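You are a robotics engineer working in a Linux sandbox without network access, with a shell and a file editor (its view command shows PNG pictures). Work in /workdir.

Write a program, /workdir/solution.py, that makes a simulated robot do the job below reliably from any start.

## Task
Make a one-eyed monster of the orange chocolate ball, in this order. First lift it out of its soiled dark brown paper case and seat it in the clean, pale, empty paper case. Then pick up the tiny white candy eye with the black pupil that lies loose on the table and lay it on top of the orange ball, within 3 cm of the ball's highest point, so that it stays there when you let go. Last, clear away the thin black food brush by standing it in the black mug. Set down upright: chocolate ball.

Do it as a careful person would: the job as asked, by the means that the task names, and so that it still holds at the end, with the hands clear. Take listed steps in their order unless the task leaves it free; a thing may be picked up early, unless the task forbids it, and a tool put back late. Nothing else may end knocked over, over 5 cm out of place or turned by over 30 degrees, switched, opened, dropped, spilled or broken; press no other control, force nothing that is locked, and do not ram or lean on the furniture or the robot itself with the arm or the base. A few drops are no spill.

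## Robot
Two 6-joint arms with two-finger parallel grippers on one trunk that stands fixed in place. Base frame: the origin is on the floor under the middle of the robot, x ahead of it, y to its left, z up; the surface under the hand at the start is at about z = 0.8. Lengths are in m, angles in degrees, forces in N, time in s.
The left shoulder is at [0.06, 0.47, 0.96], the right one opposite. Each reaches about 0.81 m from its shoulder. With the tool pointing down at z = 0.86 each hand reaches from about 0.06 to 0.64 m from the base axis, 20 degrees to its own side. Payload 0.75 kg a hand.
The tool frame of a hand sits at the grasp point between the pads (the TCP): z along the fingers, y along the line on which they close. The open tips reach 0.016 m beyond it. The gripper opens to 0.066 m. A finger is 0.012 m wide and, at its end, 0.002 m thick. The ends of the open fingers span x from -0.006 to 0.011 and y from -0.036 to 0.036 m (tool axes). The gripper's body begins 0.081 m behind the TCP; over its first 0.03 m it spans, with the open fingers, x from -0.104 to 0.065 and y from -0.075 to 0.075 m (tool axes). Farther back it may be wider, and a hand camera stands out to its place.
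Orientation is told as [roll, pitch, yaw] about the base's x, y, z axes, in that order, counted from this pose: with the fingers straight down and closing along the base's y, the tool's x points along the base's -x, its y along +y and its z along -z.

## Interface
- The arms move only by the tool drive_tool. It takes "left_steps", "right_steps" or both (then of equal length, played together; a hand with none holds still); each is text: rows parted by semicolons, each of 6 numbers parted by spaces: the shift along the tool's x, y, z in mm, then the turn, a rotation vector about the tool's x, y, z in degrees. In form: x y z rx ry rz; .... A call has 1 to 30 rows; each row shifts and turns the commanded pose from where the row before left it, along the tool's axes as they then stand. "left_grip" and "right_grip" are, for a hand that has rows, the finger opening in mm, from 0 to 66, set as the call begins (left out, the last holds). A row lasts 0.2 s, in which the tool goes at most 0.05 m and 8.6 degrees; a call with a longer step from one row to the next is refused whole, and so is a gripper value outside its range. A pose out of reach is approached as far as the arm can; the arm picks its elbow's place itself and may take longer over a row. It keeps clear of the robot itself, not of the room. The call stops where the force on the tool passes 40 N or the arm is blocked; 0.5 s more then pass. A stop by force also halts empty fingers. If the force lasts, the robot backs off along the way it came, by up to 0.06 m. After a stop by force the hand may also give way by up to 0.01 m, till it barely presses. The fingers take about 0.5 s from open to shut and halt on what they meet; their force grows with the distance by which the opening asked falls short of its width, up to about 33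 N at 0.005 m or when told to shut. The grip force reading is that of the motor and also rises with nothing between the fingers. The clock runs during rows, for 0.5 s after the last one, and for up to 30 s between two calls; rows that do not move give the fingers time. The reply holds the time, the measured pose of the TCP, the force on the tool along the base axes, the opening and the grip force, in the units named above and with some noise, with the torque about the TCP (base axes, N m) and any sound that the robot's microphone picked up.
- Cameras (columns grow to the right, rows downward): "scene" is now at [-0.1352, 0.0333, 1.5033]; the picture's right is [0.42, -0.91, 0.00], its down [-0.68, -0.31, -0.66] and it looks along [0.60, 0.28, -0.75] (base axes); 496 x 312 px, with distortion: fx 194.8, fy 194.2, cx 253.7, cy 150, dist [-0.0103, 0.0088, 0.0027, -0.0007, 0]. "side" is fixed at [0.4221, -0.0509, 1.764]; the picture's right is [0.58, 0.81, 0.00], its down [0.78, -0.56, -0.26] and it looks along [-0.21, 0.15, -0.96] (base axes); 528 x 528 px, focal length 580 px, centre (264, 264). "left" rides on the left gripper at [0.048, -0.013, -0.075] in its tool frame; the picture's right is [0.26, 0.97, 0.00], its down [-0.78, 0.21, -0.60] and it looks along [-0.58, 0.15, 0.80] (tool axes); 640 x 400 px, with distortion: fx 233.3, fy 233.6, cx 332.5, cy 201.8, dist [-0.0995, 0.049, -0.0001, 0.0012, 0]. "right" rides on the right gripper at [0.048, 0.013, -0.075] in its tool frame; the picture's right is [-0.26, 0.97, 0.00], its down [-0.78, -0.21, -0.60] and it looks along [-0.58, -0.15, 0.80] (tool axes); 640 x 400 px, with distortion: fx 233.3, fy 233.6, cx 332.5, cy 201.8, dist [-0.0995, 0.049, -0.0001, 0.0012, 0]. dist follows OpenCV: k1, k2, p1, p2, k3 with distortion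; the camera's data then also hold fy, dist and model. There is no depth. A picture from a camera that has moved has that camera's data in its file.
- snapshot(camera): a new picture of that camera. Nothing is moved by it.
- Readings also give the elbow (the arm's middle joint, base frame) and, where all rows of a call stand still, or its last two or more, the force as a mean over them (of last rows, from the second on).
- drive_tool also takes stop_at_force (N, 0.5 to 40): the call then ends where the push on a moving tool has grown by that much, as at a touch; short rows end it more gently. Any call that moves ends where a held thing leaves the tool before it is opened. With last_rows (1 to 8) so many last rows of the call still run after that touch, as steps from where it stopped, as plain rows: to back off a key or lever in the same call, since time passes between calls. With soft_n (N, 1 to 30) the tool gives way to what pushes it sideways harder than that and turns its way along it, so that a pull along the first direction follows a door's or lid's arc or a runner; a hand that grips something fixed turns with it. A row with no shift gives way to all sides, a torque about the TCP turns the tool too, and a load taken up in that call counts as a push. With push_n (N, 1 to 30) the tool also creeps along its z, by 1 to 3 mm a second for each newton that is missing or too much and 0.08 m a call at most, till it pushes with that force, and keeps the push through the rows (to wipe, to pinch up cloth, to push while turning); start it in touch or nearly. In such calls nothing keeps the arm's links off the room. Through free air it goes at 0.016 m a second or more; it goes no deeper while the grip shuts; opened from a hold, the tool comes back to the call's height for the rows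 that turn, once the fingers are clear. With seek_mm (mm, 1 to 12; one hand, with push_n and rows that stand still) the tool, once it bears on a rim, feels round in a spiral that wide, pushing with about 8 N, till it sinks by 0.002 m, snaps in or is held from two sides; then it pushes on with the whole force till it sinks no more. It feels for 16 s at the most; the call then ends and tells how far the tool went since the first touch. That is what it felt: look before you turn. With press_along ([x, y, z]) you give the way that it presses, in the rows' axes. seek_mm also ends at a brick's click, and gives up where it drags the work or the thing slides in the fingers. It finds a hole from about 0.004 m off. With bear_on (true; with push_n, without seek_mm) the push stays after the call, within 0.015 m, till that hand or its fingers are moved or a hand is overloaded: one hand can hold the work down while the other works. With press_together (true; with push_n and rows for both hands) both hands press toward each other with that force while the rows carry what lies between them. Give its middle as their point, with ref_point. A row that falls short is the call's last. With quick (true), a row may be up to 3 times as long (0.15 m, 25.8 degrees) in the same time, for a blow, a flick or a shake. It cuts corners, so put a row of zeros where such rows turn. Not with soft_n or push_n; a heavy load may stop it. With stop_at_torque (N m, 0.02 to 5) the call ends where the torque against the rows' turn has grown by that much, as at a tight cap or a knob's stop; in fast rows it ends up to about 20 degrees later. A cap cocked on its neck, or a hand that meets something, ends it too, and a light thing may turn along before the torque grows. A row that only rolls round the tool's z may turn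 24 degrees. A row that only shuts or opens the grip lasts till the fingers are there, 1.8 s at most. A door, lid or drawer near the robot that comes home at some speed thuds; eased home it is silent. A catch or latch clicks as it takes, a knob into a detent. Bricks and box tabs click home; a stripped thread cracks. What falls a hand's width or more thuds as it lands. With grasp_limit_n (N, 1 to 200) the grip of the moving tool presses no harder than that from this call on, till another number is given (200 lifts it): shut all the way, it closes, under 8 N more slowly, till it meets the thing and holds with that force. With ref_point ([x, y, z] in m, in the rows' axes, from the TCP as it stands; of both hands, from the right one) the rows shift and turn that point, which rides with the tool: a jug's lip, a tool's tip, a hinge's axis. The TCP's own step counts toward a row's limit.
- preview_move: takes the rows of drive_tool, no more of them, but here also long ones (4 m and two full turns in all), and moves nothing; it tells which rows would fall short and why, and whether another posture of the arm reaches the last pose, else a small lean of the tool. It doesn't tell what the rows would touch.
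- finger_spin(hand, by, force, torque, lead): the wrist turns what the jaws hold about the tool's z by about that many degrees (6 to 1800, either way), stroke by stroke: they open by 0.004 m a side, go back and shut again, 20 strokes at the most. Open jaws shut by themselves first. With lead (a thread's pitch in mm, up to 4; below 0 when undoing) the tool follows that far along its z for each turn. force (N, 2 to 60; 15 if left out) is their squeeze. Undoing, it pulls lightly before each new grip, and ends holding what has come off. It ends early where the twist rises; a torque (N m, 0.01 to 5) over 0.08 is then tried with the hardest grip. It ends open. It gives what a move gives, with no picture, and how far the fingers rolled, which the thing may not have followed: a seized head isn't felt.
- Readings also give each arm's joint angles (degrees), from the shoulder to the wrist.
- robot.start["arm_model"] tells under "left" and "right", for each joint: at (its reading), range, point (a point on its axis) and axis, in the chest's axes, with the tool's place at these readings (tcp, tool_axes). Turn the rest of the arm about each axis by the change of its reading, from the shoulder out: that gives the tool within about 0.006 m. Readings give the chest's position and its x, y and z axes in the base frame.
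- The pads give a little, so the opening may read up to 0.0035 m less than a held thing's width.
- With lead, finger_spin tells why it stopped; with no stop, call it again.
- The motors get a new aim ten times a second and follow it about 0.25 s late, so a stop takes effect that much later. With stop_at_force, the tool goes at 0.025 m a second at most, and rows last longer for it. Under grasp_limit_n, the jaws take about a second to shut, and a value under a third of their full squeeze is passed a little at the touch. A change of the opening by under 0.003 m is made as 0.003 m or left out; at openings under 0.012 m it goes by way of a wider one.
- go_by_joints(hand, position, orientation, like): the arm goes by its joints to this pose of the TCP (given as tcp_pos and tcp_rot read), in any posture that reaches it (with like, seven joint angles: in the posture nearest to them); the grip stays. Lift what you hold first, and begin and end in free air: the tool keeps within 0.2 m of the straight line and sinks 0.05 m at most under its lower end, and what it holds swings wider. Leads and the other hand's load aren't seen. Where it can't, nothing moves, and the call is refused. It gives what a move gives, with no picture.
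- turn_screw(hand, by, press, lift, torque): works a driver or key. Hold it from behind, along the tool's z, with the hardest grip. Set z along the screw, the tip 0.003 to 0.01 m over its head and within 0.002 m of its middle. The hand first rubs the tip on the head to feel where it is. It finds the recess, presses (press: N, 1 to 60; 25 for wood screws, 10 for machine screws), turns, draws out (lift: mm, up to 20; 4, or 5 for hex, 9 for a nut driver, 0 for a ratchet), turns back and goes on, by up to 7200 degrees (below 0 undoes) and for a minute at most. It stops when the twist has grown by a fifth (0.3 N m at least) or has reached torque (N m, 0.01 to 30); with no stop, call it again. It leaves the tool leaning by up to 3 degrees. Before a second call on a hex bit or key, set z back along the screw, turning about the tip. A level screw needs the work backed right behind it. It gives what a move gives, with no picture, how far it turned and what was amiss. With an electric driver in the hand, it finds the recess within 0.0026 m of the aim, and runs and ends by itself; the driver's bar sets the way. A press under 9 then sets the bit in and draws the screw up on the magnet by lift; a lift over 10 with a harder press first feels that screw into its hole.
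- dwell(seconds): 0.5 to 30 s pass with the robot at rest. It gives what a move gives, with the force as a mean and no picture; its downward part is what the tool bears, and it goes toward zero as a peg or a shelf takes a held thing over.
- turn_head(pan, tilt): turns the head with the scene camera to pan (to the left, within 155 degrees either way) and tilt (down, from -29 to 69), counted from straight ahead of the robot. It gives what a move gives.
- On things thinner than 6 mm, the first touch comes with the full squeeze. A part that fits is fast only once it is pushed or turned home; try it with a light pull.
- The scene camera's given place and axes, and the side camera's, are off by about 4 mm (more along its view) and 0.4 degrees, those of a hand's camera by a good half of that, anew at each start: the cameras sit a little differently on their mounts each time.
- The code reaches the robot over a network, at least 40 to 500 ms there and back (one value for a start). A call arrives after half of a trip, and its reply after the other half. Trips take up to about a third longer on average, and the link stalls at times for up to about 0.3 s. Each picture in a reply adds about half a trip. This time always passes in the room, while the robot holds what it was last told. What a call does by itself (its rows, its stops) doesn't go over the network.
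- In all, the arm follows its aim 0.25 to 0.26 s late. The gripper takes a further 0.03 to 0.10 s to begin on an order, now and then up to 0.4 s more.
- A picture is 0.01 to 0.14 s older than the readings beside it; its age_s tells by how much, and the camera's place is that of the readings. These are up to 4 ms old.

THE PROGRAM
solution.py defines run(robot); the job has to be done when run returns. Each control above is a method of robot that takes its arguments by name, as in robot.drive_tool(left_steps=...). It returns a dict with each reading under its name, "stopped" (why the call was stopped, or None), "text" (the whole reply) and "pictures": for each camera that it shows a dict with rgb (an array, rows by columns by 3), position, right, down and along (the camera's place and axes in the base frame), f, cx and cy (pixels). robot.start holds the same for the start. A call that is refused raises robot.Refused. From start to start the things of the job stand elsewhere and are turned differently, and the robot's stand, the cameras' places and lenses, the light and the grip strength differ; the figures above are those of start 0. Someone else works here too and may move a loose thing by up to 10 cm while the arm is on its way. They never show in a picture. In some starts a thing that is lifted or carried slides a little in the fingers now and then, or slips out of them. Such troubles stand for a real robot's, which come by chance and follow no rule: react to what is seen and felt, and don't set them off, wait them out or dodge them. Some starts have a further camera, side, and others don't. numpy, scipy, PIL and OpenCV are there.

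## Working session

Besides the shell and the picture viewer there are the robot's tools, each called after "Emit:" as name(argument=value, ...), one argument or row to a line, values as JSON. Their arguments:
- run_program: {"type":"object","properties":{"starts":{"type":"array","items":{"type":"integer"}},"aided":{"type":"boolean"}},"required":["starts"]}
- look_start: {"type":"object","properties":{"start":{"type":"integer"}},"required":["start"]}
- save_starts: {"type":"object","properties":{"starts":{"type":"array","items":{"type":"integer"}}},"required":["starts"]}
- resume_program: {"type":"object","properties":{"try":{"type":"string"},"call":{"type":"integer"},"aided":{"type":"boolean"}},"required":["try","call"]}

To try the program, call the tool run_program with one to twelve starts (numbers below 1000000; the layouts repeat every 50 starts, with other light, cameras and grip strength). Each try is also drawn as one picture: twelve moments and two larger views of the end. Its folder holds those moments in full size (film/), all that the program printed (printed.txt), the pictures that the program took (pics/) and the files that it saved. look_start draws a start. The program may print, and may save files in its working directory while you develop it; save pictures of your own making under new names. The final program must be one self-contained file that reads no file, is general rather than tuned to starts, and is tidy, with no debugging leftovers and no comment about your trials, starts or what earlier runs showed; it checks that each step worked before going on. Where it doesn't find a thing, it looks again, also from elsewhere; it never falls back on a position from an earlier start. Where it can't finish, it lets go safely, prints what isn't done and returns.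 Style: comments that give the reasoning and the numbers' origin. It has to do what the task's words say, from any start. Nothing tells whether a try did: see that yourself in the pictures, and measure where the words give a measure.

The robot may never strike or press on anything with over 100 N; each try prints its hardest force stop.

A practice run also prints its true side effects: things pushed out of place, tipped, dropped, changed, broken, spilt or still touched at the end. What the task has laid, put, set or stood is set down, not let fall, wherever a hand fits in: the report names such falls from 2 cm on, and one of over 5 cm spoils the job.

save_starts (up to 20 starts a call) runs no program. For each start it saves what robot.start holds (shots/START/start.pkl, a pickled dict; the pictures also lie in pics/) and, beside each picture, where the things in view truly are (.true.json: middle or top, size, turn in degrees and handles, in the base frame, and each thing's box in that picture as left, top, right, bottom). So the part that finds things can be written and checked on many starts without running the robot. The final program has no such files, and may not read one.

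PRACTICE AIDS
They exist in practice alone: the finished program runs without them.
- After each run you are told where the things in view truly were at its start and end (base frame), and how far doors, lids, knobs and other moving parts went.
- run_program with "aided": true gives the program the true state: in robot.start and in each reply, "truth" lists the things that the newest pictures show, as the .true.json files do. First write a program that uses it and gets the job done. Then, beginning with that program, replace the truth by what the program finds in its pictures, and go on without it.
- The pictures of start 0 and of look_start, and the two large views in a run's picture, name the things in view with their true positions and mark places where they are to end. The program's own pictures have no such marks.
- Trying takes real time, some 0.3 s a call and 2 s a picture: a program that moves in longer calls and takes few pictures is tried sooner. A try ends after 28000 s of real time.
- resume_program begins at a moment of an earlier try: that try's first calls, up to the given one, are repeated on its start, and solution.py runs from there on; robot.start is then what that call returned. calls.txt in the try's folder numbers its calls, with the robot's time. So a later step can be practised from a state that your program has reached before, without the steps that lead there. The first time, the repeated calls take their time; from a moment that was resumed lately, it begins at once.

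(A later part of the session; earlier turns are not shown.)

```bash
cd /workdir && sed -n 1701,2272p solution.py
```

```text
                raise room.lose(name)
            room.note(name, place)
        raise room.lose(name)

    # ------------------------------------------------------------ the ball

    def move_ball(self, aside=False):
        """Take the ball to the clean case, or turn it upright in there, or set it aside from there."""
        room = self.room
        seat = at_height(room.at["clean case"], BALL_Z)
        arm, pick, put = self.plan_transfer("ball", room.at["ball"], seat, ball_grasp, FULL_OPEN,
                                            ball_cost, room.foot)
        if room.seat != "clean case":
            self.inspect(arm, "clean case", ball_grasp(seat, put), put, FULL_OPEN)
        ball = self.inspect(arm, "ball", ball_grasp(room.at["ball"], pick), pick, FULL_OPEN)
        # 20 mm higher the jaws have 4 mm of play, and the ball's size gives its distance to 1 mm.
        arm.slide(ball_grasp(ball, pick) + 0.02 * UP, pick, within=0.0015)
        ball = self.measure("ball", arm.look())
        tip = ball_grasp(ball, pick)
        arm.slide(tip + 0.018 * UP, pick, within=0.001)
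        arm.slide(tip, pick, step=0.004, free=False)
        if np.linalg.norm(tip - arm.pose()[0]) > 0.005:
            raise Trouble("the fingers haven't got round the ball")
        seat = at_height(room.at["clean case"], BALL_Z)
        held, foot = (ball - arm.pose()[0]) @ pick * [1, 0, 1], room.foot @ pick
        skin = BALL_R * np.vstack([UP, -UP, circle(8), 0.7 * (circle(8) - UP), 0.7 * (circle(8) + UP)]) @ pick
        self.pick_up(arm, "ball", BALL_SQUEEZE, (0.058, 0.0655), held + skin)
        room.seat = None
        if aside:
            return self.put_back(aside)

        def look_at_hand():
            """Note where the ball is between the fingers, for it may slide; the picture without it."""
            view, (tip, tool) = arm.look(), arm.pose()
            shown = self.ball_in_hand(view)
            if shown is not None:
                held[:], arm.load = shown, shown + skin
            view.hide(tip + tool @ held, BALL_R)
            return view

        def go_to(case):
            # 22 mm above the rims a slip is a short fall, and the ball has room to slide in the fingers.
            _, tool = best(room.grasps(arm, at_height(case, BALL_Z), lean_of(put), ball_grasp, FULL_OPEN))
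            self.hover(arm, at_height(case, BALL_Z + 0.050) - tool @ held, tool)
            return tool

        def find(case):
            rhythm, place = find_pleats(look_at_hand(), case)
            if rhythm < 0.24:       # a rim that the ball half hides has 0.3 or more, wood up to 0.2
                return None
            # Half a rim is good to 3 mm; within that, the earlier look at all of it counts.
            return case if apart(place, case) < 0.003 else place

        seen = True
        if not room.upright:
            seen, foot = self.see_foot(seat + 0.09 * UP, held, foot)
            _, put = best((merit - ball_cost(0, tilt_of(tool @ foot)) - 99 * (merit < -5), tool)
                          for lean in LEANS
                          for merit, tool in room.grasps(arm, seat, lean, ball_grasp, FULL_OPEN))
        case, put = self.deliver("clean case", go_to, find)
        room.note("clean case", case)
        seat = at_height(case, BALL_Z)
        arm.slide(seat + 0.016 * UP - put @ held, put, step=0.008, within=0.003)
        look_at_hand()
        # Seated, it would take the fingertips 4 mm into the case, where they can wedge in the
        # pleats. So they stop that short, and 2 mm more for what the arm's height may be off.
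        if arm.lower(seat + 0.006 * UP - put @ held, put, past=0):
            arm.lower(arm.pose()[0] + 0.004 * UP, put, past=0)
        self.let_go(seat)
        # Within 15 degrees it drops onto its foot; else it may roll on, but keeps the direction.
        tilt = tilt_of(put @ foot)
        room.upright = seen and tilt < np.radians(15)
        room.foot = rot(max(tilt, FOOT_TILT) * heading(np.arctan2(*(put @ foot)[1::-1]) - np.pi / 2)) @ -UP
        if tilt < np.radians(15):
            room.foot = -UP

    def see_foot(self, place, held, guess):
        """Show the held ball to the other hand: whether its foot was seen, and its way in tool axes."""
        room, arm = self.room, self.hold.arm
        other = self.arms[arm is self.arms[0]]

        def poses(hand, offset):
            """The ways in which a hand can have place at an offset from its tips."""
            points = np.vstack([hand_points(hand.opening), hand.load])
            tools = [attitude(hand.bearing(place) + np.radians(turn), np.radians(lean))
                     for turn in range(-75, 76, 15) for lean in range(20, 111, 10)]
            return [(place - tool @ offset, tool) for tool in tools
                    if room.merit(hand, [(place - tool @ offset, tool)], points) > 0.2]

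        # Each pair of poses in which the hands face each other shows one side of the ball.
        pairs = [(-(seeing[1] @ SIGHT) @ shown[1], shown, seeing) for shown, seeing in
                 itertools.product(poses(arm, held), poses(other, 0.2 * SIGHT + other.lens_place))
                 if shown[1][:, 2] @ seeing[1][:, 2] < 0.2]
        ways = tilts(np.pi, 0.25)[..., 2]
        chance = np.exp(3 * ways @ guess) * np.sinc(np.arccos(ways[:, 2]) / np.pi)    # evens out the grid
        for _ in range(4 if pairs else 0):
            _, side, shown, seeing = best((chance @ (ways @ pair[0] > 0.72), *pair) for pair in pairs)
            self.hover(arm, *shown)
            self.check_hold()
            self.travel(other, other.joints(*seeing))
            view = other.look()
            way, share = fit_ball(view, place - view.place)
            clearness, foot = find_foot(view, view.place + way)
            if share > 0.3 and clearness > 0.25:    # shadows and highlights reach 0.2
                return True, foot @ arm.pose()[1]
            chance *= np.where(ways @ side > 0.72, 0.1, 1)
        return False, unit(chance @ ways)

    def find_seat(self):
        """See which case the ball is in, if any, after it has been set down or has fallen."""
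        room = self.room
        for view in self.views_of(room.at["ball"], 0.18):
            ball = self.measure("ball", view)
            view.hide(ball, BALL_R)
            rhythm, case = find_pleats(view, ball)
            # The case leaves the ball 4 mm of play. Lace, too, stays under this much rhythm.
            if rhythm > 0.32 and apart(case, ball) < 0.008:
                room.seat = min(CASES, key=lambda name: apart(room.at[name], ball))
                return room.note("ball", ball)
        room.seat, ball = "table", room.at["ball"]
        # On the table it needs 70 mm from a case's axis, so a case that was nearer has been moved.
        if apart(room.at["soiled case"], ball) < 0.07:
            room.at["soiled case"] = at_height(ball + 0.07 * unit(room.at["soiled case"] - ball), CASE_Z)
        if apart(room.at["clean case"], ball) < 0.065:
            raise room.lose("clean case")

    def seat(self):
        if self.room.seat is None:
            self.find_seat()
        return self.room.seat

    def ball_is_seated(self):
        return self.seat() == "clean case" and self.room.upright

    # ------------------------------------------------------------ the eye

    def search_eye(self):
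        """Find the eye wherever it has rolled to, and however it lies."""
        room, blots = self.room, []
        hint = at_height(room.lost["eye"], TABLE)
        first, room.stirred = hint if room.stirred is None else room.stirred, None
        cases = sorted(CASES, key=lambda case: apart(room.at[case], hint))
        for view in itertools.chain(self.scan(first), *(self.look_under(case, hint) for case in cases)):
            for score, place in self.find("eye", view)[:1]:
                # A faint sight may be a speck, unless it shows in the same place from elsewhere.
                if score > 0.3 or any(self.find("eye", other, around(place, 0.007))
                                      for other in self.views_of(place, 0.18)):
                    return room.note("eye", place)
            blots += [(score, place, view) for score, place in self.new_blots(view)]
            if len(agreed(blots)) >= 2:
                blot = agreed(blots)[-1][1]
                blots = [sight for sight in blots if apart(sight[1], blot) > MOVED]
                close = [place for other in self.views_of(blot, 0.18)
                         for _, place in self.new_blots(other, around(blot, MOVED))[:1]]
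                if len(close) >= 2:
                    self.topple_eye(np.mean(close, 0))
        raise Missing("the eye is nowhere to be seen")

    def nudge(self, stroke, mm, without, shun=np.zeros(3)):
        """Draw the fingertips slowly along the table; False if no hand has room for it.

        stroke gives, for a hand's tool axes, the places that they pass. The jaws are set across shun.
        """
        room, options = self.room, []
        for arm, turn, lean in itertools.product(self.arms, range(-60, 61, 15), (10, 25)):
            tool = attitude(arm.bearing(stroke(np.eye(3))[0]) + np.radians(turn), np.radians(lean))
            poses = [(at_height(place, z), tool) for place in stroke(tool) for z in (place[2], SAFE_Z)]
            merit = room.merit(arm, poses, hand_points(mm / 1000), without)
            options.append((merit - lean / 30 - 3 * abs(tool[:, 1] @ shun), arm, tool))
        merit, arm, tool = best(options)
        if merit < -5:
            return False
        places = stroke(tool)
        self.hover(arm, at_height(places[0], SAFE_Z), tool)
        arm.grip(mm, 8)
        arm.slide(places[0] + 0.012 * UP, tool, within=0.002)
        arm.slide(places[0], tool, step=0.004, within=0.0015)
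        for place in [*places[1:], places[-1] + 0.005 * unit(places[-2] - places[-1]) + 0.01 * UP]:
            arm.slide(place, tool, step=0.004, free=False)
        arm.rise(0.045)
        return True

    def topple_eye(self, blot):
        """Take a new blot for the eye on its edge, and push it over with the pads, 8 mm up.

        It leans to one side, and pushed from there it only slides; so the pads go to and fro.
        Along its plane it only rolls; the next push then goes across the way that it has rolled.
        """
        room = self.room
        rolled = at_height(blot - room.knots[-1], 0) if room.knots else np.zeros(3)
        shun = unit(rolled) if 0 < np.linalg.norm(rolled) < 0.06 else np.zeros(3)
        room.knots.append(blot)     # if it doesn't move, it is something else
        self.make_room(blot)
        first = at_height(blot, TABLE + 0.008)
        # It has 20 mm of play between the pads, so the way back pushes it by 6 mm.
        for away in (blot - room.at["ball"], room.at["ball"] - blot):
            if self.nudge(lambda tool: first + np.outer(np.copysign([0, 0.032, 0.006], tool[:, 1] @ away),
                                                        tool[:, 1]), AJAR, (), shun):
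                room.stirred = at_height(blot, TABLE)
                raise Trouble("the eye may have stood on its edge")

    def shift_case(self, name, place, length):
        """Push a case by this length away from a place; in all by 35 mm at most, of the 50 allowed."""
        room, case = self.room, self.room.at[name]
        out, moved, pushed = unit(at_height(place - case, 0)), room.on_spot(case), room.pushed[name]
        aside = np.cross(pushed, out)[2]
        length = min(length, pushed @ out + np.sqrt(max(0.035 ** 2 - aside ** 2, 0)))
        # The tips pass over the eye; where they meet the rim, the shut fingers are 15 mm thick.
        touch = at_height(case, TABLE + 0.016) + (CASE_R + 0.0075) * out
        stroke = (touch + 0.012 * out, touch - length * out)
        if length > 0.005 and self.nudge(lambda _: stroke, 0, moved + ["eye"]):
            room.pushed[name] = pushed - length * out
            room.at.update({name: room.at[name] - length * out for name in moved})

    def make_room(self, eye):
        for name in CASES:      # 60 mm from a case's axis the open fingers have room from most sides
            spare = apart(self.room.at[name], eye) - 2 * self.room.daring
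            if spare < 0.05:
                self.shift_case(name, eye, min(0.062 - spare, 0.025))

    def look_under(self, name, hint):
        """Pictures of what a case has hidden and shaded toward hint; as a last resort, on its far side."""
        room = self.room
        near = unit(at_height(hint - room.at[name] + room.pushed[name], 0))
        for side in (near, -near) if room.fished else (near,):
            self.shift_case(name, room.at[name] + side, 0.028 + room.pushed[name] @ side)
            yield from self.views_of(at_height(room.at[name], TABLE) + 0.06 * side, 0.18)

    def rake_eye(self, eye):
        """Draw the eye nearer with the fingertips as a fork, 7 mm apart; False if there is no room."""
        room, options = self.room, []
        for arm, lean, turn, length in itertools.product(self.arms, LEANS, range(-60, 61, 10), (0.025, 0.05)):
            yaw = arm.bearing(eye) + np.radians(turn)
            tool, stroke = attitude(yaw, lean), -length * heading(yaw)
            # The fingers overhang the dome by up to 7 mm, and its place may be 5 mm off.
            tip = flat_grasp(eye + 0.012 * heading(yaw), tool)
            merit = room.merit(arm, approach(tip, tool) + [(tip + stroke, tool)], hand_points(0.007), ["eye"])
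            options.append((merit - lean / 2 - abs(turn) / 200 - 20 * stroke[0], arm, tip, tool, stroke))
        merit, arm, tip, tool, stroke = best(options)
        if merit < -5:
            return False
        tip = tip + at_height(self.inspect(arm, "eye", tip, tool, 7) - eye, 0)
        arm.slide(tip + 0.012 * UP, tool, within=0.002)
        arm.lower(tip, tool)
        # Aimed 2 mm into the table, the tips stay on it while the joints change their direction.
        arm.slide(arm.pose()[0] + stroke - 0.002 * UP, tool, step=0.004, free=False)
        arm.rise(0.045)
        room.note("eye", room.at["eye"] + stroke - 0.007 * unit(stroke))
        return True

    def take_eye(self, arm, pick):
        """Grip the eye by its rim; returns where the middle of its base then is, in tool axes."""
        room, eye = self.room, at_height(self.room.at["eye"], TABLE)
        eye = at_height(self.inspect(arm, "eye", flat_grasp(eye, pick), pick, AJAR), TABLE)
        views = [arm.view]

        def look_again(floor):
            """The fingers' shadows may blot it out or mimic it; then an earlier look has to do."""
            views.insert(0, arm.look())
            places = (place for view in views
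                      for score, place in find_eyes(view, around(eye, MOVED), floor + EYE_H, wary=False)
                      if score > 0.17 + 20 * apart(place, eye))
            return at_height(next(places, eye), floor)

        arm.slide(flat_grasp(eye, pick) + 0.012 * UP, pick, within=0.0015)
< truncated lines 266-291 >
...(eye)
        if eye[0] > room.at["ball"][0]:
            # Far back a hand has to lean. Beyond 20 degrees it grips the eye badly, beyond 30 not at all.
            lean = next((round(np.degrees(lean)) for lean in LEANS for arm in self.arms
                         if best(room.grasps(arm, eye, lean, flat_grasp, AJAR))[0] > -5), 90)
            if lean > 20 and self.rake_eye(eye):
                return
            if lean > 30:
                raise self.cornered("eye")
        top = room.at["ball"] + BALL_R * UP
        arm, pick, put = self.plan_transfer("eye", eye, top, flat_grasp, AJAR, eye_cost)
        # Seen from where the eye will be let go, the ball's place shares the arm's errors there.
        ball = self.inspect(arm, "ball", top, put, AJAR)
        arm.slide(ball + (BALL_R + 0.015) * UP, put)
        self.measure("ball", arm.look())
        held = self.take_eye(arm, pick)

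        def release_point(ball, tool):
            # Fingers that touch the ball would rock it as they open, and an eye that falls by 4 mm
            # may tumble off. So they stop between the two; heights are known to about 1 mm.
            return ball + (BALL_R + 0.0018) * UP - tool @ held

        def go_to(ball):
            _, tool = best(room.grasps(arm, ball + BALL_R * UP, lean_of(put), flat_grasp, AJAR))
            self.carry_low(arm, release_point(ball, tool) + 0.003 * UP, tool)
            return tool

        ball, put = self.deliver("ball", go_to, lambda _: self.sight("ball", arm.look()))
        room.note("ball", ball)
        tip = release_point(ball, put)
        for attempt in range(4):
            # At long reach a joint may stick for 6 mm, so here the picture tells more than a touch.
            arm.lower(tip, put, past=0, touch=0.007)
            here = arm.pose()[0]
            if apart(here, tip) < 0.002 + 0.0007 * attempt and here[2] > tip[2] - 0.001:
                break
        self.check_hold()
        self.let_go(ball + (BALL_R + EYE_H) * UP)

    def carry_low(self, arm, tip, tool):
        """Carry the eye along the table, round what is in the way, and up only next to the ball.

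        Only the last 4 mm of the fingers hold it. Should it slip out, it drops flat from down
        there, whereas from higher up it would tumble and roll away.
        """
        room, (here, now) = self.room, arm.pose()
        points, turn = np.vstack([hand_points(arm.opening), arm.load]), rotvec(tool @ now.T)
        start = at_height(here, max(self.hold.tip[2], TABLE + 0.002) + 0.012)   # 5 mm over the brush
        # The way up, 65 mm beside the ball's top and over it: shares of those 65 mm, and heights.
        climb = ((1, -0.025), (0.95, 0.007), (0.5, 0.013), (0, 0.009), (0, 0.002))
        routes = []
        for aside, bow in itertools.product(0.065 * circle(12), (0, 0.04, -0.04, 0.08, -0.08)):
            way = at_height(tip + aside, start[2]) - start
            parts = np.linspace(0, 1, int(np.hypot(np.linalg.norm(way), 2.2 * bow) / 0.02) + 2)
            across = bow * unit(np.cross(UP, way))
            routes.append([(start + part * way + np.sin(np.pi * part) * across, rot(turn * part) @ now)
                           for part in parts]
                          + [(tip + share * aside + z * UP, tool) for share, z in climb])
        for route in sorted(routes, key=len):
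            if all(place[0] >= min(room.front + 0.03, start[0])
                   and room.clearance(place, axes, points) > 0.002 for place, axes in route[:-1]):
                path = [arm.joints(*pose) for pose in route]
                if all(q is not None for q in path):
                    return arm.follow(path)
        self.hover(arm, tip + 0.012 * UP, tool)

    def eye_is_on_ball(self):
        """Look at the ball's top if the eye was put there, or slipped out near it."""
        room = self.room
        last, reach = (room.lost["eye"], 0.07) if "eye" in room.lost else (room.at["eye"], 0.026)
        if apart(last, room.at["ball"]) > reach:
            return False
        for view in itertools.islice(self.views_of(room.at["ball"], 0.2), 3):
            clearness, place = eye_on_ball(view, self.measure("ball", view))
            if clearness > 0.13:
                room.note("eye", place)
                return True
        if "eye" in room.at:
            room.lose("eye")
        return False

    def fish_eye(self):
        """An eye that fell near the ball and shows nowhere may be under it; False if that is ruled out."""
        room, needs = self.room, ("mug", "ball", "clean case")
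        if room.fished or apart(room.lost.get("eye", UP), room.at.get("ball", -np.ones(3))) > 0.12:
            return False
        room.fished = True
        if self.achieve(lambda: self.move_ball(aside=True), lambda: self.seat() != "clean case", needs):
            self.achieve(self.clear_case, self.case_is_clear, needs, attempts=12)
        return True

    def case_is_clear(self):
        for view in self.views_of(at_height(self.room.at["clean case"], TABLE), 0.18):
            case = self.measure("clean case", view)
            for score, place in find_eyes(view, around(case, 0.03), TABLE + 0.005, wary=False)[:1]:
                if score > 0.3:     # the pleats reach 0.2
                    self.room.note("eye", place)
                    return False
        return True

    def tilt_case(self, case, out):
        """Take the clean case by its wall, and for a moment raise the side that out points to."""
        room, options = self.room, []
        # It turns about the far edge of its floor. The wall flares by 28 degrees, so at 38 it overhangs.
        pivot, turn = case - 0.024 * out, rot(np.radians(38) * np.cross(out, UP))
        for arm, yaw, side, lean in itertools.product(self.arms, range(-90, 91, 15), (1, -1), (10, 25, 40)):
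            level = attitude(arm.bearing(case) + np.radians(yaw), np.radians(lean))
            inward = side * level[:, 1]
            tip, tool = case - 0.034 * inward + 0.02 * UP, rot(np.radians(28) * np.cross(inward, UP)) @ level
            poses = [(tip, tool), (tip + 0.006 * UP, tool),
                     (pivot + 0.006 * UP + turn @ (tip - pivot), turn @ tool)]
            merit = room.merit(arm, approach(tip, tool) + poses, hand_points(AJAR / 1000),
                               ("clean case", "eye"))
            options.append((merit - lean / 50 - abs(yaw) / 500, arm, poses))
        merit, arm, poses = best(options)
        if merit < -5:
            raise self.cornered("eye")
        shift = at_height(self.inspect(arm, "clean case", *poses[0], AJAR) - case, 0)
        (tip, tool), lifted, tilted = ((tip + shift, tool) for tip, tool in poses)
        arm.slide(tip - 0.015 * tool[:, 2], tool, within=0.002)
        arm.slide(tip, tool, step=0.005, free=False)
        self.pick_up(arm, "clean case", EYE_SQUEEZE, (-0.001, 0.004), arm.load)
        for pose in (lifted, tilted, lifted, (tip + 0.002 * UP, tool)):
            arm.slide(*pose, free=False)
        self.let_go(self.hold.place)

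    def clear_case(self):
        """Take the eye out of the clean case, or first get it flat and to where the fingers have room."""
        room, options = self.room, []
        eye, case = at_height(room.at["eye"], TABLE), at_height(room.at["clean case"], TABLE)
        if apart(eye, case) < 0.008:
            arm, pick, _ = self.plan_transfer("eye", eye, eye, flat_grasp, AJAR, eye_cost)
            self.take_eye(arm, pick)
            return self.put_back(aside=True)
        out = unit(eye - case)
        # Lying flat it gets 19 mm from the axis. At 23 it leans on the wall, and a finger on it
        # would tip the case over.
        if apart(eye, case) > 0.021:
            return self.tilt_case(case, out)
        # One fingertip bears on the eye, and the other is outside the far wall. As the jaws narrow
        # to 34 mm the case can't follow, so the eye slides to its middle.
        for arm, turn, lean in itertools.product(self.arms, (90, -90, 75, -75, 105, -105), (0, 10, 20)):
            tool = attitude(np.arctan2(out[1], out[0]) + np.radians(turn), np.radians(lean))
            tip = eye + EYE_H * UP - 0.0345 * np.sign(tool[:, 1] @ out) * tool[:, 1]
            merit = room.merit(arm, approach(tip, tool), hand_points(0.066), ("clean case", "eye"))
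            options.append((merit - lean / 50 - abs(abs(turn) - 90) / 50, arm, tip, tool))
        merit, arm, tip, tool = best(options)
        if merit < -5:
            raise self.cornered("eye")
        tip = tip + at_height(self.inspect(arm, "clean case", tip, tool, FULL_OPEN) - case, 0)
        arm.slide(tip + 0.008 * UP, tool, within=0.0015)
        arm.lower(tip, tool, touch=0.003)
        arm.grip(34, 8)
        arm.rise(0.045)

    # ------------------------------------------------------------ the brush

    def plan_standing(self, arm, ends, mug):
        """(merit, tip, tool) at which a brush, given by its ends in the hand, stands in the mug."""
        way = unit(ends[1] - ends[0])
        pitch = np.arctan2(way[0], way[2])
        points, options = hand_points(AJAR / 1000), []
        for turn in range(-180, 180, 15):
            # Leaning from the hand, the brush tips out of the jaws and onto the rim by itself.
            tool = attitude(arm.bearing(mug) + np.radians(turn), pitch - np.sign(pitch) * BRUSH_LEAN)
            down = tool @ way
            foot = at_height(mug + down * (MUG_Z - MUG_FLOOR) / 2 / -down[2], MUG_FLOOR)
            tip = foot - tool @ ends[1]
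            poses = [(tip, tool), (tip + 0.115 * UP, tool), (stand_off(tip, tool), tool)]
            options.append((self.room.merit(arm, poses, points, ["brush"]) - abs(turn) / 500, tip, tool))
        return best(options)

    def stow_brush(self):
        room, options = self.room, []
        for view in itertools.islice(self.views_of(room.at["mug"], 0.25), 1):
            self.measure("mug", view)
        mug = room.at["mug"]

        def grasp(ends, tool, along=BRUSH_GRIP):
            return flat_grasp(at_height(ends[0] + along * unit(ends[1] - ends[0]), TABLE), tool)

        # The hand may face along the brush or against it. The bristles belong on top (order 1).
        for arm, order, facing, lean in itertools.product(self.arms, (1, -1), (1, -1), range(0, 50, 10)):
            ends = room.at["brush"][::order]
            way = facing * (ends[1] - ends[0])
            pick = attitude(np.arctan2(way[1], way[0]), np.radians(facing * lean))
            tip = grasp(ends, pick)
            poses = approach(tip, pick) + [(stand_off(grasp(ends, pick, 0.015), pick), pick)]
            merit = room.merit(arm, poses, hand_points(AJAR / 1000), ["brush"])
            if merit > -5:
                merit = min(merit, self.plan_standing(arm, (ends - tip) @ pick, room.at["mug"])[0])
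                options.append((merit + 0.3 * order + 0.05 * facing - abs(lean - 20) / 200, arm, order, pick))
        if not options or best(options)[0] < -5:
            raise self.cornered("brush")
        _, arm, order, pick = best(options)

        # The look is aimed nearer to the end than the grasp, so that no finger hides that end.
        ends = self.inspect(arm, "brush", grasp(room.at["brush"][::order], pick, 0.015), pick, AJAR)[::order]
        arm.slide(grasp(ends, pick) + 0.012 * UP, pick, within=0.002)
        way = unit(ends[1] - ends[0])
        shift = brush_nearby(arm.look(), ends[0] + BRUSH_GRIP * way, way)
        if shift is None:
            raise room.lose("brush")
        ends = ends + shift
        if not arm.lower(grasp(ends, pick), pick):
            raise Trouble("the fingers don't meet the table")
        ends = (ends - grasp(ends, pick)) @ pick
        self.pick_up(arm, "brush", BRUSH_SQUEEZE, (0.002, 0.008), np.linspace(*ends, 12))
        merit, tip, put = self.plan_standing(arm, ends, mug)
        if merit < -5:
            raise Trouble("this hand can't stand the brush in the mug")
        self.hover(arm, tip + 0.115 * UP, put)
        self.check_hold()
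        self.watch_mug()
        arm.slide(tip + 0.015 * UP, put)
        self.check_hold()
        arm.lower(tip, put)
        self.watch_mug()
        self.let_go(mug + 0.04 * UP, "standing brush")

    def brush_is_in_mug(self):
        room = self.room
        if "standing brush" not in room.at:
            return False
        for view in self.views_of(room.at["mug"], 0.22):
            dark = standing_brush(view, self.measure("mug", view))
            if dark > 0.31:     # the brush is 0.4 to 0.7 darker, the edge of a shadow up to a quarter
                return True
        del room.at["standing brush"]
        room.lost["brush"] = room.at["mug"]
        raise Trouble("the brush doesn't show in the mug")

    # ------------------------------------------------------------ all of it

    def achieve(self, step, check, needs=(), attempts=16):
        """Try a step until its check passes; needs names the things whose places it goes by."""
        self.room.daring = 0.0
        for attempt in range(attempts + 1):
            self.room.whim = min(0.12 * max(attempt - 1, 0), 0.4)
            try:
                if self.troubled:
                    self.recover()
                    self.troubled = False
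                for name in needs:
                    if name in self.room.lost:
                        self.search(name)
                if check():
                    return True
                if attempt < attempts:
                    step()
            # The last three come from a picture in which a fit finds nothing to go by.
            except (Trouble, self.robot.Refused, ValueError, LookupError, cv2.error) as trouble:
                print("Trouble:", trouble)
                self.troubled = True
            except Missing as missing:
                print("Giving up:", missing)
                break
        return False


def run(robot):
    job = Job(robot)
    ball, eye, brush = ("seating the ball in the clean case", "laying the eye on the ball",
                        "standing the brush in the mug")
    steps = {ball: (job.move_ball, job.ball_is_seated, ("mug", "ball", "clean case")),
             eye: (job.place_eye, job.eye_is_on_ball, ("mug", "ball")),
             brush: (job.stow_brush, job.brush_is_in_mug, ("mug", "brush"))}
    undone = list(steps)
    if job.achieve(job.survey, lambda: job.surveyed, attempts=3):
        while undone:
            if job.achieve(*steps[undone[0]]):
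                del undone[0]
            elif undone[0] == eye and job.fish_eye():
                undone.insert(0, ball)
            else:
                break
    # The eye lies loose on a ball that may rock, so it gets one more look when all else is over.
    if not undone and not job.achieve(*steps[eye]):
        undone = [eye]
    if not job.achieve(job.recover, job.hands_are_clear, attempts=3):
        undone.append("getting the hands clear")
    print("Not done: " + "; ".join(undone) if undone else "All done.")
```

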